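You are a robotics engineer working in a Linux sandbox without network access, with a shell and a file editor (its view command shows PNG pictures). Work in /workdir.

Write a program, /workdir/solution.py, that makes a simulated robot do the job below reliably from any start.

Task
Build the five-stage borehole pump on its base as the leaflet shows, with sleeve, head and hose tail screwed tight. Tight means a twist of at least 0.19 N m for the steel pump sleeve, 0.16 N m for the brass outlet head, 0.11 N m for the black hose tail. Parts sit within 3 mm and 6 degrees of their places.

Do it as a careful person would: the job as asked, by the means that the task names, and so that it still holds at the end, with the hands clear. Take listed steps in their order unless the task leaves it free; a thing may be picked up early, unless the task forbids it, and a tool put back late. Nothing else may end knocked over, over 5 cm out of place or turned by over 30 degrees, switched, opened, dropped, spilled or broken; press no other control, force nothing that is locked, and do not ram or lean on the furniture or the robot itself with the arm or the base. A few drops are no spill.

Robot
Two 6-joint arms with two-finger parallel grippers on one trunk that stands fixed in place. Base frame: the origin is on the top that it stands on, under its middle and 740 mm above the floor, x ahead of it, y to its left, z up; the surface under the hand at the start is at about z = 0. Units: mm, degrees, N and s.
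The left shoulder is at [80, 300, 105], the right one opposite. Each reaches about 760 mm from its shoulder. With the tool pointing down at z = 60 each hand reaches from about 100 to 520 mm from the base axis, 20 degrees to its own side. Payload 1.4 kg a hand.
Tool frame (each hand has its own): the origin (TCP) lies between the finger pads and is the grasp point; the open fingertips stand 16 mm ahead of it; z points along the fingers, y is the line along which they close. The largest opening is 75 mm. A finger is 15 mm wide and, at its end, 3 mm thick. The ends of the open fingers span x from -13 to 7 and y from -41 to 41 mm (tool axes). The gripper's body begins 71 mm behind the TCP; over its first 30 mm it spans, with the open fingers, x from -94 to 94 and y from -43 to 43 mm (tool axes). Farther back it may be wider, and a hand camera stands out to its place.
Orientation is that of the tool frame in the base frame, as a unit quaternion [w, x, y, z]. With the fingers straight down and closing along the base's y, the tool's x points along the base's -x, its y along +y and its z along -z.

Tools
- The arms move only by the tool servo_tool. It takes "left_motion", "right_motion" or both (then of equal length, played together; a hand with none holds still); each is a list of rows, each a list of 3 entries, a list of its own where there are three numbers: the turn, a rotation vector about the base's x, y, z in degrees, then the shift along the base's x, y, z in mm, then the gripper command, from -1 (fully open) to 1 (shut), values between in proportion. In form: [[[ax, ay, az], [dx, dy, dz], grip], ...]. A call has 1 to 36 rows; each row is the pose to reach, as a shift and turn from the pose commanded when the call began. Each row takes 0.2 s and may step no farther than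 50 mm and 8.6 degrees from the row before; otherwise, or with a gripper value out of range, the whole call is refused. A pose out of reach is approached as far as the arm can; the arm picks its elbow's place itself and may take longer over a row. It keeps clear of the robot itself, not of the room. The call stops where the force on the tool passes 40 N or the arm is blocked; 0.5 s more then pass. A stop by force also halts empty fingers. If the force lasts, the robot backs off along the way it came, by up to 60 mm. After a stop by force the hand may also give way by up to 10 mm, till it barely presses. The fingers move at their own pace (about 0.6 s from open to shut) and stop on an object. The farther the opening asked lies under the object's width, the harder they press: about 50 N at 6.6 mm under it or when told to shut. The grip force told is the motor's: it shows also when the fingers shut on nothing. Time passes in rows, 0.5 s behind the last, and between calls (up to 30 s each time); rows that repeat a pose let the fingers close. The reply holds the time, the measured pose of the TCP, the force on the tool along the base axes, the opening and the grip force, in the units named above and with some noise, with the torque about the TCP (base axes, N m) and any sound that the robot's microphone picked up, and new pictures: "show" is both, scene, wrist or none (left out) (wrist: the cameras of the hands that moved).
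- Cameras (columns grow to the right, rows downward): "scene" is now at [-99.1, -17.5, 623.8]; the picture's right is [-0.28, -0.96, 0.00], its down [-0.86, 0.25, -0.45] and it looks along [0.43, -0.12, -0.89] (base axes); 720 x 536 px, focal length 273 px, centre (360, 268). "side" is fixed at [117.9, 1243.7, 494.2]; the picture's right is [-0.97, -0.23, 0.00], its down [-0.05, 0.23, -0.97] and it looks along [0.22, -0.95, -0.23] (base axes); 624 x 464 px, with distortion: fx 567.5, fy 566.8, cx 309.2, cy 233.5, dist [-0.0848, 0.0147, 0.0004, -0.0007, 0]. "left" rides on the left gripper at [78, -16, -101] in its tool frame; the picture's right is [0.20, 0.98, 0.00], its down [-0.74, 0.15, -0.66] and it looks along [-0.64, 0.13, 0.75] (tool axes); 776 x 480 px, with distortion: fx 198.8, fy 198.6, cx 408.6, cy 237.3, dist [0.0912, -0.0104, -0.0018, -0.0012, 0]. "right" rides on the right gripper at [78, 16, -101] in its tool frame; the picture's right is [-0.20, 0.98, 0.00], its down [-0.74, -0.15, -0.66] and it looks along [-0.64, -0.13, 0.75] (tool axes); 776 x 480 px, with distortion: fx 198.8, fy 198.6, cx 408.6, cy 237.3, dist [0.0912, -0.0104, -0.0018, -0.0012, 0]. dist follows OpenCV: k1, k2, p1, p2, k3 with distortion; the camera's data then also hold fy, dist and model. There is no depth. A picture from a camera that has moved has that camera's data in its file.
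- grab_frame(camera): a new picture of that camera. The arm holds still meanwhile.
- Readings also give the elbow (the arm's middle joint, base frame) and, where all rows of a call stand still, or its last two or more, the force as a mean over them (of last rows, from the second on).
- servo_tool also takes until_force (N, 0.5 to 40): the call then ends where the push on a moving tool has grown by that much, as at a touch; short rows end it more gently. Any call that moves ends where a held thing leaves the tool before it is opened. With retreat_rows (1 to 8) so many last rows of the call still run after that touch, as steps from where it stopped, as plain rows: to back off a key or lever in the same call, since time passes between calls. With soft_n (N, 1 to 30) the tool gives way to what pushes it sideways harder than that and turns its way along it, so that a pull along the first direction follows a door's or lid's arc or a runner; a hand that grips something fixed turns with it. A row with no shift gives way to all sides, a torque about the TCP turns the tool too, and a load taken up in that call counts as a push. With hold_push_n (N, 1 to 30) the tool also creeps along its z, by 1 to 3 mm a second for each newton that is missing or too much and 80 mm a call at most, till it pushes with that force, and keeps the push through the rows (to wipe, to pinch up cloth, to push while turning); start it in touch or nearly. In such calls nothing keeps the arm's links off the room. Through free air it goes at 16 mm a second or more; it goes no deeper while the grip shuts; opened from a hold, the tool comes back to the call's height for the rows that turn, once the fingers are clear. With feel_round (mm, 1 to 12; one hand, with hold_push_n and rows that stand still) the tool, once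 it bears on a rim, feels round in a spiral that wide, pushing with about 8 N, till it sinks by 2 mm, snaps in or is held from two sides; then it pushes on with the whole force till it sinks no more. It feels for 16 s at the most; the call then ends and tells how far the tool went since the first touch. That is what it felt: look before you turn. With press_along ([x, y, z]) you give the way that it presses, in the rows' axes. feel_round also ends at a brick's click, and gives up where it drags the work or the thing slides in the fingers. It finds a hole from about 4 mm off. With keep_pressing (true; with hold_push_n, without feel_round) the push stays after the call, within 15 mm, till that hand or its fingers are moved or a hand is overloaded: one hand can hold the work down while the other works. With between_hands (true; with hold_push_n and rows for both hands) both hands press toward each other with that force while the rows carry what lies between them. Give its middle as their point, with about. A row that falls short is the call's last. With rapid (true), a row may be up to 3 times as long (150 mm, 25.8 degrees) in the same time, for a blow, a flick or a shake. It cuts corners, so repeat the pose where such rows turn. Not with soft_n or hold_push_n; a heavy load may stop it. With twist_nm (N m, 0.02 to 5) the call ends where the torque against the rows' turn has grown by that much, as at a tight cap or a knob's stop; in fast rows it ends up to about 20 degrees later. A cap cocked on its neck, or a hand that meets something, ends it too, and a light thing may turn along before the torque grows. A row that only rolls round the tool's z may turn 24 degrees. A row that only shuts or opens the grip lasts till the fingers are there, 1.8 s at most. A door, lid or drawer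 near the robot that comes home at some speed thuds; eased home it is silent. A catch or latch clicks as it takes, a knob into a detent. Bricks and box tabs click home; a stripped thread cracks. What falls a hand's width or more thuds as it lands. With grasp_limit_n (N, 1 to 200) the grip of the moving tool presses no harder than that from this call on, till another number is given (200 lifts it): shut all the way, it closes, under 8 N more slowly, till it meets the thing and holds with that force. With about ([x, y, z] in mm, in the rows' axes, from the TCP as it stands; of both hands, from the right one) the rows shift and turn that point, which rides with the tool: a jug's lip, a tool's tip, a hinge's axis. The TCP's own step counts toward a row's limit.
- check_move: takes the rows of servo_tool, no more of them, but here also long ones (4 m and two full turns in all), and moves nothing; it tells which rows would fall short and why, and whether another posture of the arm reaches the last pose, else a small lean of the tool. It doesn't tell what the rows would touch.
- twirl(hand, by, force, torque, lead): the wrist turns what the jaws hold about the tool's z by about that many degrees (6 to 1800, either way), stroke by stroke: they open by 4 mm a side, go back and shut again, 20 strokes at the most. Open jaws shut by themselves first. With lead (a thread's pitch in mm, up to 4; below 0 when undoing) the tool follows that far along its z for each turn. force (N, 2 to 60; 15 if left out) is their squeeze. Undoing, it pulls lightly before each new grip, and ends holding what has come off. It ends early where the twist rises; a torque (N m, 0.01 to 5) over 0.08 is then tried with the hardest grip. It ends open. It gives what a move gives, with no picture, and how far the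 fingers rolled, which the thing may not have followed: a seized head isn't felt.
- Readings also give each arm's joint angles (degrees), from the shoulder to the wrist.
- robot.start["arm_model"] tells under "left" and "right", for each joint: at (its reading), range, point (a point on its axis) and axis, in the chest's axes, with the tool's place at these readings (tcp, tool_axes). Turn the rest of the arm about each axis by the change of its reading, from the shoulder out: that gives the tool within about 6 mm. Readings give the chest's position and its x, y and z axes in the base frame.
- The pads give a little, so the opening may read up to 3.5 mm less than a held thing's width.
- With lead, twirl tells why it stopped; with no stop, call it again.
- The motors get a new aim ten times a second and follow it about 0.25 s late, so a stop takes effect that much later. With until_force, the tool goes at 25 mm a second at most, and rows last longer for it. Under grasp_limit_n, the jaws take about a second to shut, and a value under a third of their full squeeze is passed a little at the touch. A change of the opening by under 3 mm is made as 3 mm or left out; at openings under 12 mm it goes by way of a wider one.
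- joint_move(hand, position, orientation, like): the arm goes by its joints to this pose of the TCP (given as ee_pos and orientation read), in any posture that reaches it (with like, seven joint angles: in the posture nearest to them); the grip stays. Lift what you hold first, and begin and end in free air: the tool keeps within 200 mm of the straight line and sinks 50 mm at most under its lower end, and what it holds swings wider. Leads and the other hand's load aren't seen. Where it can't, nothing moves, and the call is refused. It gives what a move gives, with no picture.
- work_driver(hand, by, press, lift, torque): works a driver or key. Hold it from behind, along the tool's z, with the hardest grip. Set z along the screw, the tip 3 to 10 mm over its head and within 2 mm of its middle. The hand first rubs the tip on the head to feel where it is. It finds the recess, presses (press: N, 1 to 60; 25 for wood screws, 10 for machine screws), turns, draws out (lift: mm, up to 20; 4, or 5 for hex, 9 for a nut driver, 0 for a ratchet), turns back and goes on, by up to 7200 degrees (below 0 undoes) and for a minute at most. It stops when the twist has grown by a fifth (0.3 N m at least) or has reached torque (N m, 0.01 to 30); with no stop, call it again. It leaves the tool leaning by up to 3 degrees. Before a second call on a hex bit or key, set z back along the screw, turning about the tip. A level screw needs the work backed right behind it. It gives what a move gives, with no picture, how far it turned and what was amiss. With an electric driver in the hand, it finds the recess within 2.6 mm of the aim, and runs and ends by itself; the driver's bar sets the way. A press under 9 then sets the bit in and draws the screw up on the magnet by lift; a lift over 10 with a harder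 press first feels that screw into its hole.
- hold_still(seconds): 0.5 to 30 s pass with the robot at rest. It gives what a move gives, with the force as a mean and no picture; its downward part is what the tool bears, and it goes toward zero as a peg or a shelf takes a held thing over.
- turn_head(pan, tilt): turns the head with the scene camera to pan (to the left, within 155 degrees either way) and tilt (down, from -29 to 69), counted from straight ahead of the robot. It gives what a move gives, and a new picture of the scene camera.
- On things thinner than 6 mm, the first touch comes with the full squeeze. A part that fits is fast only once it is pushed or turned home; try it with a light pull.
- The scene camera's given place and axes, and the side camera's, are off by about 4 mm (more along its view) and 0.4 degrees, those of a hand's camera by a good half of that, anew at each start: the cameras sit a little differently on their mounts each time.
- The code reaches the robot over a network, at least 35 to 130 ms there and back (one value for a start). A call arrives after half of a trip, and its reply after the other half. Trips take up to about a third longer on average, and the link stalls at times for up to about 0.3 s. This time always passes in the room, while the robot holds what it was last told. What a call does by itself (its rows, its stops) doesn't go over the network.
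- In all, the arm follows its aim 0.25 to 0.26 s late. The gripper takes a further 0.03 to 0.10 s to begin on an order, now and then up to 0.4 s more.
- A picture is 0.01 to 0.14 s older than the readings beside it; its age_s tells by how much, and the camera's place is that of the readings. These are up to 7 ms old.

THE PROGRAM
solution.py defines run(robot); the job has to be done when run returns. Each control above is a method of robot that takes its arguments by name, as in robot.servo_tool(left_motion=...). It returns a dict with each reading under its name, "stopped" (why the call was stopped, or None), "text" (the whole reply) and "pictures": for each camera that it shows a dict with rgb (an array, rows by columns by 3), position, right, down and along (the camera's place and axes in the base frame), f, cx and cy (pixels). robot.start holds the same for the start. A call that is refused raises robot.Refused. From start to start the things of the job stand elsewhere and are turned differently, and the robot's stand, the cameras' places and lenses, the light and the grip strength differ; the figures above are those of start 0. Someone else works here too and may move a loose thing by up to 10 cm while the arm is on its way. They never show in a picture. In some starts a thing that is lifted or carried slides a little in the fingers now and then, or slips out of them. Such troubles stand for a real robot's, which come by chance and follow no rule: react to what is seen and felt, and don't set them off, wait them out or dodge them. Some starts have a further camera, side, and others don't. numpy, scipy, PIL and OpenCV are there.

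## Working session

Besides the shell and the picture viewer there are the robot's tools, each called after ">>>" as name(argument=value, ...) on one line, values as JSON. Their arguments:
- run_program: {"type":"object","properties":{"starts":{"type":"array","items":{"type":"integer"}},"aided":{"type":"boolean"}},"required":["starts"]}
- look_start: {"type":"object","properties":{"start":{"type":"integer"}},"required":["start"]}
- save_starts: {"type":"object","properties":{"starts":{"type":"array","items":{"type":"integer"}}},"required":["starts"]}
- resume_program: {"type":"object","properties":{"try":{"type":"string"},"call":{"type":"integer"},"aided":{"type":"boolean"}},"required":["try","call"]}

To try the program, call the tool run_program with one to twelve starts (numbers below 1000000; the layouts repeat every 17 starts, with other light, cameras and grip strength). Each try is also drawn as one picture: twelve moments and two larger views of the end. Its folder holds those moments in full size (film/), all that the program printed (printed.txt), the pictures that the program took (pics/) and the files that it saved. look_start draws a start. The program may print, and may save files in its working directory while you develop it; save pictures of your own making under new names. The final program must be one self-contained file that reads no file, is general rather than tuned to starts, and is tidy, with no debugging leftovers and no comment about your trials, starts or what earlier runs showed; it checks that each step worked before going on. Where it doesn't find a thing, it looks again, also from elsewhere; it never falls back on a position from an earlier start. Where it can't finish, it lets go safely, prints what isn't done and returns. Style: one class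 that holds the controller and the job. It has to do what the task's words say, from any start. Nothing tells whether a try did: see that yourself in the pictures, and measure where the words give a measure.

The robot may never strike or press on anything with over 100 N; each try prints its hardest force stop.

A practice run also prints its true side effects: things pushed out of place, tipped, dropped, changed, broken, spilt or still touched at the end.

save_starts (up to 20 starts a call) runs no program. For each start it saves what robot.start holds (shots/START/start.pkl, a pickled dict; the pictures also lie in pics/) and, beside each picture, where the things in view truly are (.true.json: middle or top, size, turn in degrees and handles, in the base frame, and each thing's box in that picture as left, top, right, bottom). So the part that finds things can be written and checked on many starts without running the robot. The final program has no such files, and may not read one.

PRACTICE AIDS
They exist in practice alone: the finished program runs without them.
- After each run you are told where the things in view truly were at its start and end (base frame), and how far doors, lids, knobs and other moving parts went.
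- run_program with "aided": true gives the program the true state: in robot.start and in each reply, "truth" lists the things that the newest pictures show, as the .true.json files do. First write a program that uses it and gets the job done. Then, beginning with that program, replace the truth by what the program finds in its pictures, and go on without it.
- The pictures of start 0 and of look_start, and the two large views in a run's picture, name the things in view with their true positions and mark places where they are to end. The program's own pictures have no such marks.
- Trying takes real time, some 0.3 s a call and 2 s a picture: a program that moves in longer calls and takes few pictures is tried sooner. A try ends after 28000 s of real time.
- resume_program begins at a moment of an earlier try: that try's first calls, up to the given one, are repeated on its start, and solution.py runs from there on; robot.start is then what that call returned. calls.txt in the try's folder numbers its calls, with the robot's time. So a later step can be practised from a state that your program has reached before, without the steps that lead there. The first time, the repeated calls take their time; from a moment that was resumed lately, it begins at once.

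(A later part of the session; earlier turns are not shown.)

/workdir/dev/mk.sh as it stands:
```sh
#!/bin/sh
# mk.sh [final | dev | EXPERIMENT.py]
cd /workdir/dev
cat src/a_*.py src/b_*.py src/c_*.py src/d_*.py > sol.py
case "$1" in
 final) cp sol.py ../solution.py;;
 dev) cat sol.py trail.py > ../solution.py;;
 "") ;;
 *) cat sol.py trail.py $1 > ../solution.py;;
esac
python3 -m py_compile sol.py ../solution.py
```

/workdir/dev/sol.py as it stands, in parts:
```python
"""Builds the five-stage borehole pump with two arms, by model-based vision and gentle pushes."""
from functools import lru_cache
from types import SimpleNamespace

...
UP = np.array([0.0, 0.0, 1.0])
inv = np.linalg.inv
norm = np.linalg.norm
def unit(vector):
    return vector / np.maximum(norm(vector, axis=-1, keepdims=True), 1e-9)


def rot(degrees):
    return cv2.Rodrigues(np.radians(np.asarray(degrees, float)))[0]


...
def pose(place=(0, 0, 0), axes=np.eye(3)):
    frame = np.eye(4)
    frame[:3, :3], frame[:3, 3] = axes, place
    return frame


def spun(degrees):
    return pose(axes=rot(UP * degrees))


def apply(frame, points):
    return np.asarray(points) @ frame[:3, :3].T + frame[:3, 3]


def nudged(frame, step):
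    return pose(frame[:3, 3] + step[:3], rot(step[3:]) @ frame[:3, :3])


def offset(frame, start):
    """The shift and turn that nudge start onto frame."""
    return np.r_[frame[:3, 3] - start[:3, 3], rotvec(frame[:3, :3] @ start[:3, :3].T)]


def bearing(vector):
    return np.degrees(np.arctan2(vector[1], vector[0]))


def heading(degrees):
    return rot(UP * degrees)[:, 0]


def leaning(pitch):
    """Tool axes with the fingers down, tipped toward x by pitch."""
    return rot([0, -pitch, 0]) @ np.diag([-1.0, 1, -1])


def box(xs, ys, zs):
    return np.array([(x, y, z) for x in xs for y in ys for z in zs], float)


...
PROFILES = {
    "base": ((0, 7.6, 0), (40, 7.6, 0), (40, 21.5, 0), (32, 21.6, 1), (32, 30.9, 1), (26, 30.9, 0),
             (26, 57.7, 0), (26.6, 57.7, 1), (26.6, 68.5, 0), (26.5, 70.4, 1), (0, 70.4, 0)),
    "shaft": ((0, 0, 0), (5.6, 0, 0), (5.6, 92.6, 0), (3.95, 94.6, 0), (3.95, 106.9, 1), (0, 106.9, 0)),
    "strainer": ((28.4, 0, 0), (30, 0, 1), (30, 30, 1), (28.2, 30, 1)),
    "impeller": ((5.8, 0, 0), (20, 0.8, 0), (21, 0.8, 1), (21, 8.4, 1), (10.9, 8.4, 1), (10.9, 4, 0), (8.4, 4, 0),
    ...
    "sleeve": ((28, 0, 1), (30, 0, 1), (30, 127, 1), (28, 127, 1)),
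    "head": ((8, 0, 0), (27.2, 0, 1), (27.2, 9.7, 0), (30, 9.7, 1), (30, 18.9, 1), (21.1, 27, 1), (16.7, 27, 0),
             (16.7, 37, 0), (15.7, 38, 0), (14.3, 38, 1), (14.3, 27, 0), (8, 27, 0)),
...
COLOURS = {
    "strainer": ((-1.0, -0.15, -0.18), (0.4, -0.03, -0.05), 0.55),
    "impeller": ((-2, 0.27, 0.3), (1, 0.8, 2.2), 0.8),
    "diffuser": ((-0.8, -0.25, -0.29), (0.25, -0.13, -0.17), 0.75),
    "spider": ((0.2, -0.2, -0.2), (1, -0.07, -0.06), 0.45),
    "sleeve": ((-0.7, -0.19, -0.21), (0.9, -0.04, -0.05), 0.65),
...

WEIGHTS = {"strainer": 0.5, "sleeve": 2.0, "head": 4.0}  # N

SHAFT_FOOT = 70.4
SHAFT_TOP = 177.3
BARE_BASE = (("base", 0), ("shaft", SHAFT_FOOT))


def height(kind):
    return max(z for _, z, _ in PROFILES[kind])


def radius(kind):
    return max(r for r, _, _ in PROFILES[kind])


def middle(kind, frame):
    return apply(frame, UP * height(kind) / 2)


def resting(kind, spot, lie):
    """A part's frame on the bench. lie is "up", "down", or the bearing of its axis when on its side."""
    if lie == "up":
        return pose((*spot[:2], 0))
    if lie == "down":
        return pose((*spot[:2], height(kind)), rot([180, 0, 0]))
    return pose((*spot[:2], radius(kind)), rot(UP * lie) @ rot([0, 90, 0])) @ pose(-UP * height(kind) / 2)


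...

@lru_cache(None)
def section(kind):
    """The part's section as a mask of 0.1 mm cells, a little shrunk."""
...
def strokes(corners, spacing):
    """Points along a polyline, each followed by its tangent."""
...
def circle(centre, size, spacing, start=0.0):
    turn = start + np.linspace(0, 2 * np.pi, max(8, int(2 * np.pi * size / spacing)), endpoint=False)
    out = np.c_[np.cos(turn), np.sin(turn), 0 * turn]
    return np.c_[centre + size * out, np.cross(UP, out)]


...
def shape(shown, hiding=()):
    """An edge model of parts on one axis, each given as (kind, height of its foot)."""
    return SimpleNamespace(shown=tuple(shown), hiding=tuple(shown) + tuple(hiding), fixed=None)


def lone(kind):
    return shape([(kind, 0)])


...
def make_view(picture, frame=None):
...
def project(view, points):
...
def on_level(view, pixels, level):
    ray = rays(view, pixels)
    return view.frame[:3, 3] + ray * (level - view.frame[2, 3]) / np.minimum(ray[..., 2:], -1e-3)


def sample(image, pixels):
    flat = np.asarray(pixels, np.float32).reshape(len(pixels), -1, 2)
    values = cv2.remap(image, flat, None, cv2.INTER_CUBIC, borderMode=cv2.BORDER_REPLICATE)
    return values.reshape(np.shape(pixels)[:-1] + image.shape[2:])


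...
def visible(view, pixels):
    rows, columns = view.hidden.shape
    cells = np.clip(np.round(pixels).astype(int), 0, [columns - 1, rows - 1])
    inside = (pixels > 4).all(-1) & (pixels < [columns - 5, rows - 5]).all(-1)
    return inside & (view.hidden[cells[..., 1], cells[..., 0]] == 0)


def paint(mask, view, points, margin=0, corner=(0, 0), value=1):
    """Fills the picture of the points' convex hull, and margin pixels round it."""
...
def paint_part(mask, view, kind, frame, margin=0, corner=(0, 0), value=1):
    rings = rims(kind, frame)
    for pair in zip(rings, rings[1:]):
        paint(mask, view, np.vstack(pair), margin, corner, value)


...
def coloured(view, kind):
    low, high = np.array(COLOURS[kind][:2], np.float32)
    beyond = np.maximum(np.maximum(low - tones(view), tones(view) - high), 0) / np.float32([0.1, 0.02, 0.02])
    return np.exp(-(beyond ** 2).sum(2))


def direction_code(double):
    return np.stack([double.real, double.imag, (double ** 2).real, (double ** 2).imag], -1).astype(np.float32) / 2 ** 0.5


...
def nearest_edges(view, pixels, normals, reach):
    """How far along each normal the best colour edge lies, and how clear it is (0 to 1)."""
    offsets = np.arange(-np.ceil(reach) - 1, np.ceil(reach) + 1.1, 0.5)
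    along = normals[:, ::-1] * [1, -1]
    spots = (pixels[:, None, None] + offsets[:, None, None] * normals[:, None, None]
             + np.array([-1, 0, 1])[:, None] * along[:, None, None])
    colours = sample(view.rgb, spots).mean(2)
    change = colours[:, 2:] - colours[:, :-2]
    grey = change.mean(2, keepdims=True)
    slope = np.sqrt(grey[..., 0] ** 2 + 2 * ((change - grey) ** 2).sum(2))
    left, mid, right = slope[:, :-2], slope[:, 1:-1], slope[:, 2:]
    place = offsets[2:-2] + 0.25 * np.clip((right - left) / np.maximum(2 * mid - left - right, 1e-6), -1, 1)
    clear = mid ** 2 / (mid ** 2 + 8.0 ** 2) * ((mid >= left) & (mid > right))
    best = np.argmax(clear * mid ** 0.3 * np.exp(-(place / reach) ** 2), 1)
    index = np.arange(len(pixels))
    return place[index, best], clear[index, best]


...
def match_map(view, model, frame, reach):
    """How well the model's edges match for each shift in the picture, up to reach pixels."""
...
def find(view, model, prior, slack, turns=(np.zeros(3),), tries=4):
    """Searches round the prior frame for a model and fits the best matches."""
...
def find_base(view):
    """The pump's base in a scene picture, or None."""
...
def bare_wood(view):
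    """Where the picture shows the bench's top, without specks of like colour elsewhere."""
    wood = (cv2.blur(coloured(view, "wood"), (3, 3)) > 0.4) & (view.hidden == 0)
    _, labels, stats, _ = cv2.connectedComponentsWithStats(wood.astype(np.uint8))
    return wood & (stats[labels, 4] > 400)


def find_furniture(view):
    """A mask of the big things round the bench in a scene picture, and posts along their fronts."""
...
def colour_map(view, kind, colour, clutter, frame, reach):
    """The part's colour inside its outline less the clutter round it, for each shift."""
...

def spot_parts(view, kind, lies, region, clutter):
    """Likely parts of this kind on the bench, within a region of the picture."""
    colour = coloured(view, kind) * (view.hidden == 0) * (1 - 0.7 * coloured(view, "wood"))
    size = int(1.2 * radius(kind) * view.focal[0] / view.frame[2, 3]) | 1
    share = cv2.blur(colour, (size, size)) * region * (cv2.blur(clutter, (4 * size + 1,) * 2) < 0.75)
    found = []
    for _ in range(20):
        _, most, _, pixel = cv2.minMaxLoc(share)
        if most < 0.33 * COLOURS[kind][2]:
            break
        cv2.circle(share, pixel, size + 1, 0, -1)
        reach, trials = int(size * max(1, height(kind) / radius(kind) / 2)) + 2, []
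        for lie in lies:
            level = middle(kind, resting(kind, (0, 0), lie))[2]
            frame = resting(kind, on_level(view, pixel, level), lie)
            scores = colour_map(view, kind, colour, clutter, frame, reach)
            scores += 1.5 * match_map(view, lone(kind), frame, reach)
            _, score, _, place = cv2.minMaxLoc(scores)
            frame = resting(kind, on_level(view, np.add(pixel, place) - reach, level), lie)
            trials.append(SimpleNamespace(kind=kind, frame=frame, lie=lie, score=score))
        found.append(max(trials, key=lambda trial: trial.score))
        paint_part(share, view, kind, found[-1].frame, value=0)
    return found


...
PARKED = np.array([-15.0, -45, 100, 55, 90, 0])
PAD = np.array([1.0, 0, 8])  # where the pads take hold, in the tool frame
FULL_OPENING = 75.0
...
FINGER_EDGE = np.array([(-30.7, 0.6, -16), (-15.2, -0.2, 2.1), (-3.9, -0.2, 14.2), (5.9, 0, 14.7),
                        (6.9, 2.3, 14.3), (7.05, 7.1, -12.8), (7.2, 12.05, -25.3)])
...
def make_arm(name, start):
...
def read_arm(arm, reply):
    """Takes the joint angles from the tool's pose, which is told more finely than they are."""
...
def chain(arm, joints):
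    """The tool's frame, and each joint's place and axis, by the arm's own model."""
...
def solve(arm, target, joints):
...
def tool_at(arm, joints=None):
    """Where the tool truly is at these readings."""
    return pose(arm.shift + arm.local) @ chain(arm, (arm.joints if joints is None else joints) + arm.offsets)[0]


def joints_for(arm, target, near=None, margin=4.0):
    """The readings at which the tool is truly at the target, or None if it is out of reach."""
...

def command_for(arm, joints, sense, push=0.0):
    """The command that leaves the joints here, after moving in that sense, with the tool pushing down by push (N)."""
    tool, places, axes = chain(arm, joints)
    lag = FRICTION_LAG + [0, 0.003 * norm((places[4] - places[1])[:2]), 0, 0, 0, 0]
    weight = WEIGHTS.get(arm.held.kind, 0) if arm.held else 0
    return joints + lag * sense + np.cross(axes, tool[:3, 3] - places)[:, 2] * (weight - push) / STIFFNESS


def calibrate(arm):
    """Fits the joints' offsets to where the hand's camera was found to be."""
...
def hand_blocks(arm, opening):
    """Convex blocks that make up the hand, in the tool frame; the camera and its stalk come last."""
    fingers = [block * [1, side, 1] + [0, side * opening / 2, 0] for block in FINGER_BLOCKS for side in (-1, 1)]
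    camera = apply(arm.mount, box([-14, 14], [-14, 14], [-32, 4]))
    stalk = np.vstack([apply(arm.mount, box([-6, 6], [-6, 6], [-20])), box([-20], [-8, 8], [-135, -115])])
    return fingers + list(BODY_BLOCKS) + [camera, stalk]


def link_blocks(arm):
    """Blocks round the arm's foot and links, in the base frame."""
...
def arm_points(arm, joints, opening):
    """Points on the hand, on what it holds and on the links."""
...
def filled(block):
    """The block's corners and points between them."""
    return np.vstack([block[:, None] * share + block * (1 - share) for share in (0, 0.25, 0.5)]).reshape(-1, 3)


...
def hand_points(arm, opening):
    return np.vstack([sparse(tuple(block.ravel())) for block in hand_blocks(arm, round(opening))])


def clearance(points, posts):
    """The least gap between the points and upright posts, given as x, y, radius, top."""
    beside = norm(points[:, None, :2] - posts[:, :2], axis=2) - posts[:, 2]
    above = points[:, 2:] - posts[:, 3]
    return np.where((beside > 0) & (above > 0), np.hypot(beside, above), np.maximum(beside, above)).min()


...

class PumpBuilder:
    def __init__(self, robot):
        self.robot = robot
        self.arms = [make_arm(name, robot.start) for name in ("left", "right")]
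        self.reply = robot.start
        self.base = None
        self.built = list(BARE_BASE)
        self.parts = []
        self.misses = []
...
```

```bash
cd /workdir/dev; mkdir -p old; cp -r src old/src_0; python3 - <<'E'
import re
p='src/a_geometry.py';s=open(p).read()
s=s.replace('''WEIGHTS = {"strainer": 0.5, "sleeve": 2.0, "head": 4.0}  # N
''','''WEIGHTS = {"strainer": 0.5, "sleeve": 2.0, "head": 4.0}  # N

# The tilts, other than upright, at which a part can come to rest and look different.
TILTS = {"strainer": (90,), "impeller": (144, 180), "diffuser": (90, 180), "spider": (90,), "sleeve": (90,),
         "head": (90, 126, 180), "valve": (108,), "tail": (90, 108, 180)}
''')
a=s.index('def resting(');b=s.index('@lru_cache(None)\ndef section')
s=s[:a]+'''def tilt_of(frame):
    return np.degrees(np.arccos(np.clip(frame[2, 2], -1, 1)))


def rims(kind, frame):
    turn = np.linspace(0, 2 * np.pi, 24, endpoint=False)
    return apply(frame, [np.c_[r * np.cos(turn), r * np.sin(turn), 0 * turn + z] for r, z, _ in PROFILES[kind]])


def resting(kind, spot, tilt=0, toward=0):
    """The frame of a part that touches the bench with its middle over the spot and its top tipped toward a bearing."""
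    frame = pose(axes=rot(UP * toward) @ rot([0, tilt, 0])) @ pose(-UP * height(kind) / 2)
    return pose((*spot[:2], -rims(kind, frame)[..., 2].min())) @ frame


def lies(kind):
    """The tilts and bearings at which a part can lie; the sleeve looks the same from both ends."""
    bearings = range(0, 180, 10) if kind == "sleeve" else range(0, 360, 15)
    return [(0, 0)] + [(tilt, toward) for tilt in TILTS[kind] for toward in (bearings if tilt < 180 else [0])]


'''+s[b:]
s=s.replace('''    "head": ((8, 0, 0), (27.2, 0, 1), (27.2, 9.7, 0),''','''    "head": ((8, 0, 0), (27.2, 0, 1), (27.2, 9.7, 0),''')
open(p,'w').write(s)
p='src/b_vision.py';s=open(p).read()
s=s.replace('8.0 ** 2','6.0 ** 2')
a=s.index('def spot_parts(')
s=s[:a]+'''def spot_parts(view, kind, region, clutter):
    """Likely parts of this kind on the bench, within a region of the picture."""
    colour = own_colour(view, kind)
    size = int(1.2 * radius(kind) * view.focal[0] / view.frame[2, 3]) | 1
    share = cv2.blur(colour, (size, size)) * region * (cv2.blur(clutter, (4 * size + 1,) * 2) < 0.75)
    found = []
    for _ in range(20):
        _, most, _, pixel = cv2.minMaxLoc(share)
        if most < 0.33 * COLOURS[kind][2]:
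            break
        cv2.circle(share, pixel, size + 1, 0, -1)
        reach, trials = int(size * max(1, height(kind) / radius(kind) / 2)) + 2, []
        for lie in lies(kind) if kind == "sleeve" else [(0, 0)]:
            level = middle(kind, resting(kind, (0, 0), *lie))[2]
            frame = resting(kind, on_level(view, pixel, level), *lie)
            scores = colour_map(view, kind, colour, clutter, frame, reach)
            scores += 1.5 * match_map(view, lone(kind), frame, reach)
            _, score, _, place = cv2.minMaxLoc(scores)
            frame = resting(kind, on_level(view, np.add(pixel, place) - reach, level), *lie)
            trials.append(SimpleNamespace(kind=kind, frame=frame, score=score))
        found.append(max(trials, key=lambda trial: trial.score))
        paint_part(share, view, kind, found[-1].frame, value=0)
    return found


def find_part(view, kind, frame, slack, turns=(np.zeros(3),)):
    """Searches round a frame for a part, turning it about its middle."""
    centre = pose(UP * height(kind) / 2)
    found = find(view, shape([(kind, -centre[2, 3])]), frame @ centre, slack, turns)
    return SimpleNamespace(kind=kind, frame=found.frame @ inv(centre), score=found.score)

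'''
s=s.replace('''def direction_code(''','''def own_colour(view, kind):
    return coloured(view, kind) * (view.hidden == 0) * (1 - 0.7 * coloured(view, "wood"))


def likeness(view, kind, frame):
    """How much of the part's colour shows within its outline, 1 being the usual share."""
    inside = np.zeros_like(view.hidden)
    paint_part(inside, view, kind, frame)
    inside = inside > view.hidden
    return own_colour(view, kind)[inside].sum() / max(inside.sum(), 1) / COLOURS[kind][2]


def direction_code(''')
open(p,'w').write(s)
E
cat > src/d_job.py <<'E'
# ---------------------------------------------------------------- the job

STAGE = 19.0
HEXAGON_TOP = 162.5
# The leaflet's steps: each part, and the height of its foot in the finished pump.
STEPS = ([("strainer", 31.0)]
         + [(kind, SHAFT_FOOT + STAGE * k) for k in range(5) for kind in ("impeller", "diffuser")]
         + [("spider", SHAFT_FOOT + 5 * STAGE), ("sleeve", 60.5), ("head", 180.0), ("valve", 206.5), ("tail", 207.0)])
SEATS = dict(STEPS)

# How each part is held for fitting: the pads' height on it, its width there, and the tool's pitches, best first.
GRIPS = {
    "strainer": (26, 60, (44, 38, 50, 30)),
    "impeller": (18, 16.5, (40, 34, 48, 28)),
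    "diffuser": (14, 54, (42, 36, 48, 30)),
    "spider": (11, 54, (40, 34, 48, 28)),
    "sleeve": (62, 60, (60, 70, 80, 90, 100, 110)),
    "head": (22, 60, (44, 38, 52, 32)),
    "valve": (23, 12, (40, 34, 48)),
    "tail": (33, 23, (44, 36, 52)),
}
# The height at which a part that has fallen over is taken by its full width.
WAISTS = {"strainer": 15, "impeller": 4, "diffuser": 7, "spider": 5, "head": 14, "valve": 4, "tail": 7}
# How each threaded part is turned: the pads' height, its width there, the squeeze (N), the twist asked for (N m).
THREADS = {"sleeve": (108, 60, 32, 0.19), "head": (21.5, 60, 32, 0.16), "tail": (13, 41, 40, 0.11)}
RUNS = {"sleeve": 5.0, "head": 4.0, "tail": 4.0}  # how far each sinks as it is screwed home
THREAD_TURNS = 3.0
HARDEST = 200  # lifts the limit on the squeeze
CLOSE_LOOK = 3.0  # the score of a part that a hand's camera has seen from near by
# Joint moves that lift the hand, as a way round what stands on the bench.
DETOURS = np.array([(0, 0, 0, 0, 0, 0), (0, -7, 0, 0, 0, 0), (0, -15, 0, 0, 0, 0), (0, -25, 20, 0, 0, 0),
                    (0, -28, 0, 0, 0, 0), (0, -45, 25, 0, 0, 0)], float)
BENCH = np.mgrid[100:600:10, -520:530:10, 0:1].transpose(1, 2, 3, 0)[:, :, 0].astype(float)


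def hold(pads, pitch):
    """The tool's frame in the frame of the part that it holds."""
    return pose(UP * pads - leaning(pitch) @ PAD, leaning(pitch))


def end_for_end(kind):
    return pose(UP * height(kind), rot([180, 0, 0]))


def squared(frame):
    """A held part's frame in the tool's, with its axis put midway between the pads and parallel to them."""
    axis = unit(frame[:3, 2] * [1, 0, 1])
    return pose(frame[:3, 3] * [1, 0, 1], np.c_[np.cross([0, 1, 0], axis), [0, 1, 0], axis])


def jaws(opening):
    return float(np.clip(1 - 2 * opening / FULL_OPENING, -1, 1))


def fallen(part):
    return part.kind != "sleeve" and tilt_of(part.frame) > 55


def footprint(part):
    """Upright posts that enclose a loose part."""
    kind = part.kind
    count = 1 + int(np.ceil((height(kind) * norm(part.frame[:2, 2]) - 1) / 26))
    spots = apply(part.frame, UP * np.linspace(0, height(kind), count)[:, None])
    return [(*spot[:2], radius(kind) + 2, rims(kind, part.frame)[..., 2].max()) for spot in spots]


def off_bench(points, hand):
    """Whether the hand's points, as placed, keep the fingertips and the bulk of the hand off the bench."""
    return points[:, 2].min() > 1 and points[hand[:, 2] < -30, 2].min() > 7


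class PumpBuilder:
    def __init__(self, robot):
        self.robot = robot
        self.arms = [make_arm(name, robot.start) for name in ("left", "right")]
        self.base = None
        self.built = list(BARE_BASE)  # what is known to sit on the pump, each with the height of its foot
        self.in_doubt = False  # the next part may be on the pump already
        self.reversed = False  # the sleeve has proved to be on upside down
        self.top_end = None  # which way the sleeve's top points on the bench, once that is known
        self.parts = []  # the loose parts on the bench
        self.furniture = []
        self.bare = np.zeros(BENCH.shape[:2])  # how far round each spot the bench shows bare
        self.dropped = set()  # kinds of part that may lie any way up
        self.misses = []  # where a part was expected and not seen
        self.failures = []  # joints from which a grasp failed

    # ------------------------------------------------------------ moving

    def call(self, tool, **arguments):
        try:
            return getattr(self.robot, tool)(**arguments)
        except self.robot.Refused as reason:
            raise RuntimeError(f"the robot refused: {reason}") from reason

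    def play(self, commands, **options):
        """Sends each arm its list of joint commands as tool rows. False if the robot stopped early."""
        count = max(len(rows) for _, rows in commands)
        tracks = [np.array([arm.aim] + rows + rows[-1:] * (count - len(rows))) for arm, rows in commands]
        pieces = np.ones(count, int)
        for (arm, _), track in zip(commands, tracks):
            tools = [chain(arm, joints)[0] for joints in track]
            steps = np.array([offset(last, first) for first, last in zip(tools, tools[1:])])
            need = np.maximum(norm(steps[:, :3], axis=1) / 45, norm(steps[:, 3:], axis=1) / 7.8)
            pieces = np.maximum(pieces, np.ceil(need).astype(int))
        tracks = [np.vstack([np.linspace(*ends, n + 1)[1:] for *ends, n in zip(track, track[1:], pieces)])
                  for track in tracks]
        return all(self.send([(arm, track[first:first + 36]) for (arm, _), track in zip(commands, tracks)], options)
                   for first in range(0, pieces.sum(), 36))

    def send(self, commands, options):
        """Makes one call of the servo, and checks that what the hands held is still there."""
        motions = {}
        for arm, rows in commands:
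            steps = [offset(chain(arm, joints)[0], chain(arm, arm.aim)[0]) for joints in rows]
            motions[arm.name + "_motion"] = [[step[3:].tolist(), step[:3].tolist(), arm.grip] for step in steps]
        reply = self.call("servo_tool", **motions, **options)
        for arm in self.arms:
            read_arm(arm, reply)
        for arm, rows in commands:
            arm.aim = command_for(arm, arm.joints, 0) if reply["stopped"] else rows[-1]
        for arm in self.arms:
            if arm.held and arm.opening < arm.held.width - 4.5:
                self.dropped.add(arm.held.kind)
                arm.held = None
                raise RuntimeError("a part slipped out of the fingers")
        return not reply["stopped"]

    def drive(self, paths, pace=32.0, touching=False):
        """Moves arms through joint waypoints at pace mm a row, leading each joint by its friction.

        In free air, what an arm falls short by is learnt as its sag. False if an arm didn't get there.
        """
        commands, senses = [], []
        for arm, path in paths:
            rows, last, reached, sense = [], arm.joints, arm.joints, np.zeros(6)
            for goal in path:
                moves = abs(goal - reached) > 0.15
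                sense = np.where(moves, np.sign(goal - reached), sense)
                reached = np.where(moves, goal, reached)
                step = offset(chain(arm, goal)[0], chain(arm, last)[0])
                count = int(max(norm(step[:3]), 5 * norm(step[3:]), 4 * abs(goal - last).max()) / pace) + 1
                shares = list(np.arange(1, count + 1) / count)
                if goal is path[-1] and pace > 12:
                    shares.insert(-1, 1 - 0.3 / count)
                rows += [command_for(arm, last + (goal - last) * share, sense) for share in shares]
                last = goal
            commands.append((arm, rows + rows[-1:]))
            senses.append(sense)
        done = self.play(commands)
        for (arm, path), sense in zip(paths, senses) if done and not touching else ():
            miss = path[-1] - arm.joints
            if abs(miss).max() > 4:
                arm.aim, done = command_for(arm, arm.joints, 0), False
            else:
                arm.aim = arm.aim - (0.7 * miss - 0.5 * np.clip(miss, -0.35, 0.35)) * (sense != 0)
        return done

    def glide(self, arm, *targets, pace=16.0, touching=False):
        """Takes the tool along straight lines through the targets. False if it can't."""
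        path, last, joints = [], tool_at(arm), arm.joints
        for target in targets:
            step = offset(target, last)
            count = int(max(norm(step[:3]) / 25, norm(step[3:]) / 8)) + 1
            for k in range(1, count + 1):
                joints = joints_for(arm, nudged(last, step * k / count), joints, margin=1.5)
                if joints is None:
                    return False
                path.append(joints)
            last = target
        return self.drive([(arm, path)], pace, touching)

    def set_jaws(self, arm, opening, **options):
        """Eases the joints where they stand and moves the fingers."""
        arm.grip = jaws(opening)
        self.play([(arm, [command_for(arm, arm.joints, 0)] * (5 if options else 3))], **options)

    def posts(self, without=None):
        """Everything that stands on the bench, as upright posts."""
        posts = [(0, 0, 55, 700)] + self.furniture
        for x, y, _ in (arm.points[0] + arm.shift for arm in self.arms):
            posts += [(x, y, 62, 165), (x, y - 70, 47, 70), (x, y + 70, 47, 70)]
        if self.base is not None:
            spot = self.base[:2, 3]
            posts += [(x, y, 19, 12) for x, y, _ in apply(self.base, box(*[[-44, -15, 15, 44]] * 2, [0]))]
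            posts += [(*spot, 41, 32), (*spot, 33, SHAFT_FOOT)]
            posts += [(*spot, radius(kind) + 1, z + height(kind)) for kind, z in self.built[1:]]
        return np.array(posts + [post for part in self.parts if part is not without for post in footprint(part)])

    def other(self, arm):
        return self.arms[arm is self.arms[0]]

    def obstacles(self, arm, without=None):
        other = self.other(arm)
        return self.posts(without), cKDTree(arm_points(other, other.joints, FULL_OPENING))

    def room(self, arm, joints, obstacles, opening=None):
        """The least gap round the arm at these joints."""
        points = arm_points(arm, joints, arm.opening if opening is None else opening)
        posts, other = obstacles
        apart = other.query(points, distance_upper_bound=90)[0].min()
        return min(clearance(points, posts), points[:, 2].min() + 15, apart - 25)

    def travel(self, arm, goal):
        """Moves to the goal by the shortest of a few ways that keeps clear of everything."""
        obstacles, start = self.obstacles(arm), arm.joints
        enough = min(22, self.room(arm, start, obstacles) - 1, self.room(arm, goal, obstacles) - 1)
        ways = [[start, start + out, goal + back, goal] for out in DETOURS for back in DETOURS]
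        ways = [np.clip(way, arm.limits[:, 0] + 1, arm.limits[:, 1] - 1) for way in ways]
        widest, path = -np.inf, []
        for way in sorted(ways, key=lambda way: norm(np.diff(way, axis=0), axis=1).sum()):
            legs = [(first, last) for first, last in zip(way, way[1:]) if abs(last - first).max() > 0]
            least = np.inf
            for first, last in legs:
                for joints in np.linspace(first, last, int(abs(last - first).max() / 3) + 2)[1:]:
                    least = min(least, self.room(arm, joints, obstacles))
                    if least <= widest:
                        break
            if least > widest:
                widest, path = least, [last for _, last in legs]
            if least >= enough:
                break
        return self.drive([(arm, path or [goal])])

    def park(self, *arms):
        for arm in arms or sorted(self.arms, key=lambda arm: abs(arm.joints - PARKED).max()):
            for _ in range(2):
                if abs(arm.joints - PARKED).max() > 4:
                    self.travel(arm, PARKED)

    # ------------------------------------------------------------ looking

    def look(self, arm=None):
        """A new picture of a hand's camera or the scene's, with the robot masked out."""
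        name = arm.name if arm else "scene"
        picture = self.call("grab_frame", camera=name)["pictures"][name]
        view = make_view(picture, tool_at(arm) @ arm.mount if arm else None)
        for other in self.arms:
            blocks = [apply(tool_at(other), filled(block)) for block in hand_blocks(other, other.opening)]
            for block in blocks[:-2] if other is arm else blocks + link_blocks(other):
                paint(view.hidden, view, block, 2)
        return view

    def find_fingers(self, arm):
        """Corrects the camera's mount by where it sees the fingers."""
        view = self.look(arm)
        view.frame, view.hidden = arm.mount, 0 * view.hidden
        sides = [strokes(FINGER_EDGE * [1, side, 1] + [0, side * arm.opening / 2, 0], 1.2) for side in (-1, 1)]
        found = find(view, SimpleNamespace(fixed=np.vstack(sides)), np.eye(4), [2.5, 2.5, 2.5, 0.05, 0.05, 0.05])
        if found.score > 0.5:
            arm.mount = inv(found.frame) @ arm.mount

    def facing(self, arm):
        return bearing(self.base[:3, 3] - arm.points[0])

    def nearest_first(self, spot):
        return sorted(self.arms, key=lambda arm: norm(arm.points[0] - spot))

    def peer(self, arm, spot, back, level, pitch, swing=0, enough=25):
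        """Takes the hand to where its camera sees the spot, if it can stand there with enough room."""
        toward, obstacles = bearing(spot - arm.points[0]) + swing, self.obstacles(arm)
        for more in (0, 8, 16):
            axes = rot(UP * toward) @ leaning(pitch + more)
            joints = joints_for(arm, pose(spot - back * heading(toward) + UP * level, axes))
            if joints is not None and self.room(arm, joints, obstacles) > enough:
                return self.travel(arm, joints)
        return False

    def learn_arm(self, arm):
        """Looks at the base from several poses, to find how far the arm's joints are off their readings."""
        looks = [(150, 170, 30, 0), (80, 130, 42, -35), (80, 130, 42, 35), (200, 75, 30, 0), (70, 110, 55, 0),
                 (75, 195, 32, 0), (170, 200, 30, 25), (170, 200, 30, -25), (110, 200, 35, 0)]
        anchor, model = self.base @ pose(UP * 50), shape([(kind, z - 50) for kind, z in BARE_BASE])
        for look in looks:
            if len(arm.sights) >= 6 or not self.peer(arm, self.base[:3, 3], *look, enough=20 if arm.sights else 45):
                continue
            view = self.look(arm)
            for part in self.parts:
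                paint_part(view.hidden, view, part.kind, part.frame)
            if len(arm.sights) < 2:
                found = find(view, model, anchor, [18, 18, 18, 5, 5, 5], box(*[[-5, 0, 5]] * 3), 12)
            else:
                found = find(view, model, anchor, [6, 6, 6, 2, 2, 2], tries=8)
            if found.score > 0.44:
                spread = inv(found.weight) + np.diag([1, 1, 1, 0.3, 0.3, 0.3]) ** 2
                root = np.linalg.cholesky(inv(spread)).T
                arm.sights.append((arm.joints, inv(view.frame) @ found.frame, anchor, root))
                calibrate(arm)
        self.park(arm)

    def remaining(self):
        return STEPS[len(self.built) - len(BARE_BASE):]

    def loose(self, kind):
        return [part for part in self.parts if part.kind == kind]

    def survey(self, arm=None):
        """Brings the map of loose parts up to date from a new picture; what that doesn't show stays as it was."""
        view = self.look(arm)
        for kind, z in self.built:
            paint_part(view.hidden, view, kind, self.base @ pose(UP * z), 1)
        paint(view.hidden, view, apply(self.base, box([-57, 57], [-57, 57], [0, 8])))
        paint(view.hidden, view, box([-60, 50], [-50, 50], [0, 50]))
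        rows, columns = view.hidden.shape
        ground = on_level(view, np.mgrid[:rows:4, :columns:4].transpose(1, 2, 0)[..., ::-1], 10)
        near = np.min([norm(ground[..., :2] - other.points[0][:2], axis=2) for other in self.arms], 0) < 720
        near &= (ground[..., 0] > 20) & (abs(ground[..., 1]) < 600)
        near &= norm(ground - view.frame[:3, 3], axis=2) < 2 * view.frame[2, 3]
        region = cv2.resize(near.astype(np.uint8), None, fx=4, fy=4)[:rows, :columns]
        wood = bare_wood(view)
        if arm is None:
            big, self.furniture = find_furniture(view)
            region *= 1 - big
            bare = sample(wood.astype(np.float32), project(view, BENCH)) > 0.3
            self.bare = 10 * cv2.distanceTransform(np.pad(bare, 1).astype(np.uint8), cv2.DIST_L2, 5)[1:-1, 1:-1]
        clutter = np.where(view.hidden, 0.3, ~wood).astype(np.float32)
        needed = [kind for kind, _ in self.remaining()]
        found = [part for kind in sorted(set(needed)) for part in spot_parts(view, kind, region, clutter)]
        view.hidden |= 1 - region
        found += [part for part in self.parts if part.score == CLOSE_LOOK
                  or visible(view, project(view, rims(part.kind, part.frame))).mean() < 0.85]
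        self.parts = []
        for part in sorted(found, key=lambda part: -part.score - (part.kind == "sleeve")):
            spot = middle(part.kind, part.frame) * [1, 1, 0]
            gap = min((clearance(spot[None], np.array(footprint(other))) for other in self.parts), default=np.inf)
            mistaken = sum(kind == part.kind and norm(place - spot) < 20 for kind, place in self.misses) > 1
            likely = part.score > 0.9 + max(abs(spot[1]) - 500, 0) / 120 and not mistaken
            if likely and gap > 0.5 * radius(part.kind) and len(self.loose(part.kind)) < needed.count(part.kind):
                self.parts.append(part)

    def search(self, kind):
        """Looks for a part from the head and then, till one shows, from the hands."""
        self.park()
        self.survey()
        behind = self.base[:3, 3] + 150 * unit(self.base[:3, 3] + [100, 0, 0])
        spots = [place for name, place in self.misses[-1:] if name == kind] + [behind]
        for spot in spots + list(box([450, 250], [0, 250, -250, 480, -480], [0])):
            for arm in self.nearest_first(spot)[:1 + (spot is behind)]:
                swings = () if self.loose(kind) else (0, 30, -30, 55, -55)
                if any(self.peer(arm, spot, 140, 200, 12, swing) for swing in swings):
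                    self.survey(arm)
                    self.park(arm)

    def locate(self, arm, part, slack):
        """The part as the hand's camera sees it, or None. One that may have fallen is tried in all its lies."""
        view, kind, frames = self.look(arm), part.kind, [part.frame]
        unsure = kind in self.dropped and slack > 5
        if unsure:
            trials = [resting(kind, middle(kind, part.frame), *lie) for lie in lies(kind)]
            trials.sort(key=lambda frame: -match_map(view, lone(kind), frame, 36).max())
            frames += trials[:3] + [frame for frame in trials[3:] if abs(frame[2, 2]) > 0.99]
        found = []
        for frame in frames:
            askew, tipped = slack / 2 if abs(frame[2, 2]) < 0.9 else 0.01, 3 if kind in self.dropped else 0.5
            turns = UP * np.array([-8, -4, 0, 4, 8] if askew > 2.5 else [0])[:, None]
            found.append(find_part(view, kind, frame, [slack, slack, 2, tipped, tipped, askew], turns))
        best = max(found, key=lambda seen: seen.score + 0.03 * (seen is found[0]))
        return best if best.score > 0.28 else None

    # ------------------------------------------------------------ picking up and setting down

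    def grasps(self, part, choices):
        """Ways to take the part, each with its cost. choices: (arm, pitch, cost)."""
        kind, posts = part.kind, self.posts(without=part)
        pads, width = (WAISTS[kind], 2 * radius(kind)) if fallen(part) else GRIPS[kind][:2]
        opening = min(width + 20, FULL_OPENING)
        rise = max(40, rims(kind, part.frame)[..., 2].max() - apply(part.frame, UP * pads)[2] + 32)
        if self.at_pump(part.frame):
            rise = max(rise, self.top() + 15 - part.frame[2, 3])
        ends = [np.eye(4), end_for_end(kind)][:1 + (kind == "sleeve")]
        if kind == "sleeve" and self.top_end is not None:
            ends = [end for end in ends if (part.frame @ end)[:3, 2] @ self.top_end > -0.3]
        ways = []
        for arm, pitch, cost in choices:
            hand, obstacles = hand_points(arm, opening), self.obstacles(arm, part)
            for end, spin in product(ends, range(0, 360, 10)):
                grip = end @ spun(spin) @ hold(pads, pitch)
                tool = part.frame @ grip
                points = apply(tool, hand)
                if abs(tool[2, 1]) > 0.6 or not off_bench(points, hand) or clearance(points, posts) < 2:
                    continue
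                low = joints_for(arm, tool)
                high = None if low is None else joints_for(arm, pose(UP * rise) @ tool, low)
                if high is None:
                    continue
                room = min(self.room(arm, joints, obstacles, opening) for joints in (low, high))
                strain = max(abs(low[3]) - 70, 0) + abs(low[4] - 90) / 6 + abs(low[5]) / 10 + max(50 - high[2], 0) / 3
                strain += norm(tool[:2, 3] - arm.points[0][:2]) / 40 + 60 * abs(tool[2, 1]) + 3 * max(16 - room, 0)
                strain += 15 * sum(abs(high - joints).max() < 8 for joints in self.failures)
                if room > 2:
                    ways.append(SimpleNamespace(arm=arm, part=part, grip=grip, end=end, width=width, opening=opening,
                                                high=high, rise=rise, cost=cost + strain))
        return ways

    def best_way(self, parts, choices):
        """The easiest grasp, with a liking for parts that the pump will be in the way of as it grows."""
        def cost(way):
            beyond = way.part.frame[:2, 3] - self.base[:2, 3]
            return way.cost - 40 * (beyond[0] > 20 and norm(beyond) < 210)

        return min((way for part in parts for way in self.grasps(part, choices)), key=cost, default=None)

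    def fitters(self, kind, seat):
        """The arms and pitches with which this part can be fitted, each with a cost."""
        low = seat + 45 * (kind == "sleeve")
        poses = [(self.top() + 22, 0), (low, 0)]
        if kind == "impeller":
            poses += list(product((low, self.top()), (-32, 32)))
        choices = []
        for arm, (rank, pitch) in product(self.arms, enumerate(GRIPS[kind][2])):
            tools = (self.over_base(arm, *where) @ hold(GRIPS[kind][0], pitch) for where in poses)
            if all(joints_for(arm, tool) is not None for tool in tools):
                choices.append((arm, pitch, 6 * rank + norm(self.base[:2, 3] - arm.points[0][:2]) / 40))
        return choices

    def movers(self, part):
        """The arms and pitches with which this part can at least be moved, or be stood up if it has fallen over."""
        if fallen(part):
            return [(arm, side * pitch, pitch) for arm in self.arms for side in (1, -1) for pitch in range(45, 181, 10)]
        pitches = GRIPS["sleeve"][2] if part.kind == "sleeve" else (45, 35, 25, 15, 5)
        return [(arm, pitch, 35) for arm in self.arms for pitch in pitches]

    def settle(self, arm, grasp):
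        """Brings the open hand the last few millimetres to where it is to grip."""
        for _ in range(4):
            self.glide(arm, grasp, pace=4, touching=True)
            miss = offset(tool_at(arm), grasp)
            if norm(miss[:2]) < 2.5 and abs(miss[2]) < 1.5:
                break

    def hover(self, way):
        """Brings the open hand over the part, by sight. False if the part isn't there or lies another way."""
        arm, part = way.arm, way.part
        for slack in (10, 4, 4):
            seen = self.locate(arm, part, slack)
            if seen is None:
                self.misses.append((part.kind, middle(part.kind, part.frame) * [1, 1, 0]))
                return False
            if seen.frame[:3, 2] @ part.frame[:3, 2] < 0.9:
                self.parts.append(SimpleNamespace(kind=part.kind, frame=seen.frame, score=CLOSE_LOOK))
                return False
            tipping = np.cross(part.frame[:3, 2], seen.frame[:3, 2])
            part.frame = pose(seen.frame[:3, 3], rot(np.degrees(tipping)) @ part.frame[:3, :3])
            above = pose(UP * way.rise) @ part.frame @ way.grip
            if norm(offset(above, tool_at(arm))[:2]) < 5:
                break
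            self.glide(arm, above)
        return True

    def pick(self, way):
        """Takes the part and lifts it. False, with the hand empty and above the part, if that fails."""
        arm, part = way.arm, way.part
        arm.grip = jaws(FULL_OPENING)
        self.failures.append(way.high)
        ready = self.travel(arm, way.high) and self.hover(way)
        self.parts = [other for other in self.parts if other is not part]
        if not ready:
            return False
        grasp = part.frame @ way.grip
        arm.grip = jaws(way.opening)
        self.glide(arm, pose(UP * 18) @ grasp, pose(UP * 8) @ grasp)
        self.settle(arm, grasp)
        self.set_jaws(arm, 0)
        if abs(arm.opening - way.width + 1.5) < 4:
            frame = squared(inv(tool_at(arm)) @ part.frame @ way.end)
            arm.held = SimpleNamespace(kind=part.kind, width=arm.opening, frame=frame)
            self.glide(arm, pose(UP * 15) @ grasp, pace=6, touching=True)
            self.glide(arm, pose(UP * way.rise) @ grasp, touching=self.at_pump(part.frame))
            if tool_at(arm)[2, 3] > grasp[2, 3] + way.rise / 2:
                self.failures.pop()
                return True
        arm.held = None
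        self.set_jaws(arm, FULL_OPENING)
        self.glide(arm, pose(UP * way.rise) @ grasp)
        return False

    def clear_spots(self, kind, arms):
        """Places on the bench with room for a part, well apart, those handiest for these arms first."""
        spots, posts = BENCH.reshape(-1, 3), self.posts()
        gaps = np.minimum((norm(spots[:, None, :2] - posts[:, :2], axis=2) - posts[:, 2]).min(1), self.bare.ravel() + 8)
        gaps -= max(radius(kind), height(kind) / 2)
        reach = np.min([norm(spots - arm.points[0], axis=1) for arm in arms], 0)
        order, chosen = np.argsort(abs(reach - 370) / 6 - np.minimum(gaps, 60)), []
        for spot in spots[order[gaps[order] > 12]]:
            if all(norm(spot - other) > 35 for other in chosen):
                chosen.append(spot)
                yield spot

    def releases(self, arm, arms):
        """Poses in which the hand can let go of its part on the bench, upright ones first, each with how it will lie."""
        kind, obstacles, hand = arm.held.kind, self.obstacles(arm), hand_points(arm, FULL_OPENING)
        sides = [(sign * tilt,) * 2 for tilt in TILTS[kind] for sign in (1, -1)]
        flops = [(tilt, 0) for tilt in (15, -15, 30, -30, 40, -40) if kind != "sleeve"]
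        for tilt, rest in [(0, 0)] + flops + sides:
            if not off_bench(apply(resting(kind, (0, 0), tilt) @ inv(arm.held.frame), hand), hand):
                continue
            for spot in islice(self.clear_spots(kind, arms), 120):
                for swing in (90, -90, 60, -60, 0) if rest else (0, 30, -30, 60, -60, 90, -90):
                    toward = bearing(spot - arm.points[0]) + swing
                    frame = resting(kind, spot, tilt, toward)
                    low = joints_for(arm, frame @ inv(arm.held.frame), margin=6)
                    if low is None or self.room(arm, low, obstacles, FULL_OPENING) < 12:
                        continue
                    high = joints_for(arm, pose(UP * 50) @ frame @ inv(arm.held.frame), low, margin=6)
                    if high is not None:
                        yield frame, high, SimpleNamespace(kind=kind, frame=resting(kind, spot, rest, toward), score=2)
                        if not rest:
                            break

    def set_down(self, arm, fitters=()):
        """Puts the held part on a clear place of the bench, from where it is easy to go on with it."""
        kind, options, known = arm.held.kind, [], self.top_end is not None
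        for frame, high, part in islice(self.releases(arm, [fitter for fitter, _, _ in fitters] or [arm]), 30):
            if known and kind == "sleeve":
                self.top_end = part.frame[:3, 2]
            ways = self.grasps(part, fitters if fitters and not fallen(part) else self.movers(part))
            options.append((min((way.cost for way in ways), default=999) + len(options), frame, high, part))
            if min(option[0] for option in options) < (55 if fitters else 80) + 40 * fallen(part) + len(options):
                break
        if not options:
            raise RuntimeError("there is no room to set a part down")
        _, frame, high, part = min(options, key=lambda option: option[0])
        if known and kind == "sleeve":
            self.top_end = part.frame[:3, 2]
        if not self.travel(arm, high):
            raise RuntimeError("the arm was stopped on its way")
        self.check_hold(arm, self.look(arm), 2.5)
        tool = frame @ inv(arm.held.frame)
        self.glide(arm, pose(UP * 12) @ tool)
        self.glide(arm, pose(UP * -5) @ tool, pace=4, touching=True)
        self.let_go(arm)
        self.glide(arm, pose(UP * 50) @ tool)
        self.parts.append(part)

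    def fetch(self, kind, seat):
        """Gets a part into a hand that can fit it, by way of a better place or lie on the bench if need be."""
        fitters = self.fitters(kind, seat)
        for _ in range(10):
            self.search(kind)
            wanted = self.loose(kind)
            if not wanted:
                raise RuntimeError("it is nowhere to be seen")
            way = direct = self.best_way([part for part in wanted if not fallen(part)], fitters)
            if direct is None or direct.cost > 55:
                ways = [direct] + [self.best_way([part], self.movers(part)) for part in wanted]
                way = min((way for way in ways if way), key=lambda way: way.cost, default=None)
            spot = middle(kind, wanted[0].frame)
            for part in sorted(self.parts, key=lambda part: norm(middle(part.kind, part.frame) - spot))[1:]:
                if way is None and norm(middle(part.kind, part.frame) - spot) < 200:
                    way = self.best_way([part], self.movers(part))
            if way is None:
                self.parts.remove(wanted[0])
                self.misses.append((kind, spot * [1, 1, 0]))
            elif self.pick(way):
                if way is direct:
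                    return way.arm
                self.set_down(way.arm, fitters if way.part.kind == kind else ())
        raise RuntimeError("it can't be picked up")

E
cat > src/e_job.py <<'E'
    # ------------------------------------------------------------ fitting

    def top(self):
        return max(z + height(kind) for kind, z in self.built)

    def at_pump(self, frame):
        return norm((frame - self.base)[:2, 3]) < 45

    def over_base(self, arm, level, swing=0.0):
        """The frame of a part on the pump's axis, turned to suit this arm."""
        return pose(self.base[:3, 3] + UP * level) @ spun(self.facing(arm) + swing)

    def part_at(self, arm):
        return tool_at(arm) @ arm.held.frame

    def level(self, arm):
        """The height of the held part's foot."""
        return self.part_at(arm)[2, 3]

    def swing(self, arm):
        """How far the hand is turned about the pump's axis from facing it."""
        return bearing(rot(-UP * (self.facing(arm) + 90)) @ tool_at(arm)[:3, 1])

    def tool_for(self, arm, level, swing=0.0, aside=(0, 0)):
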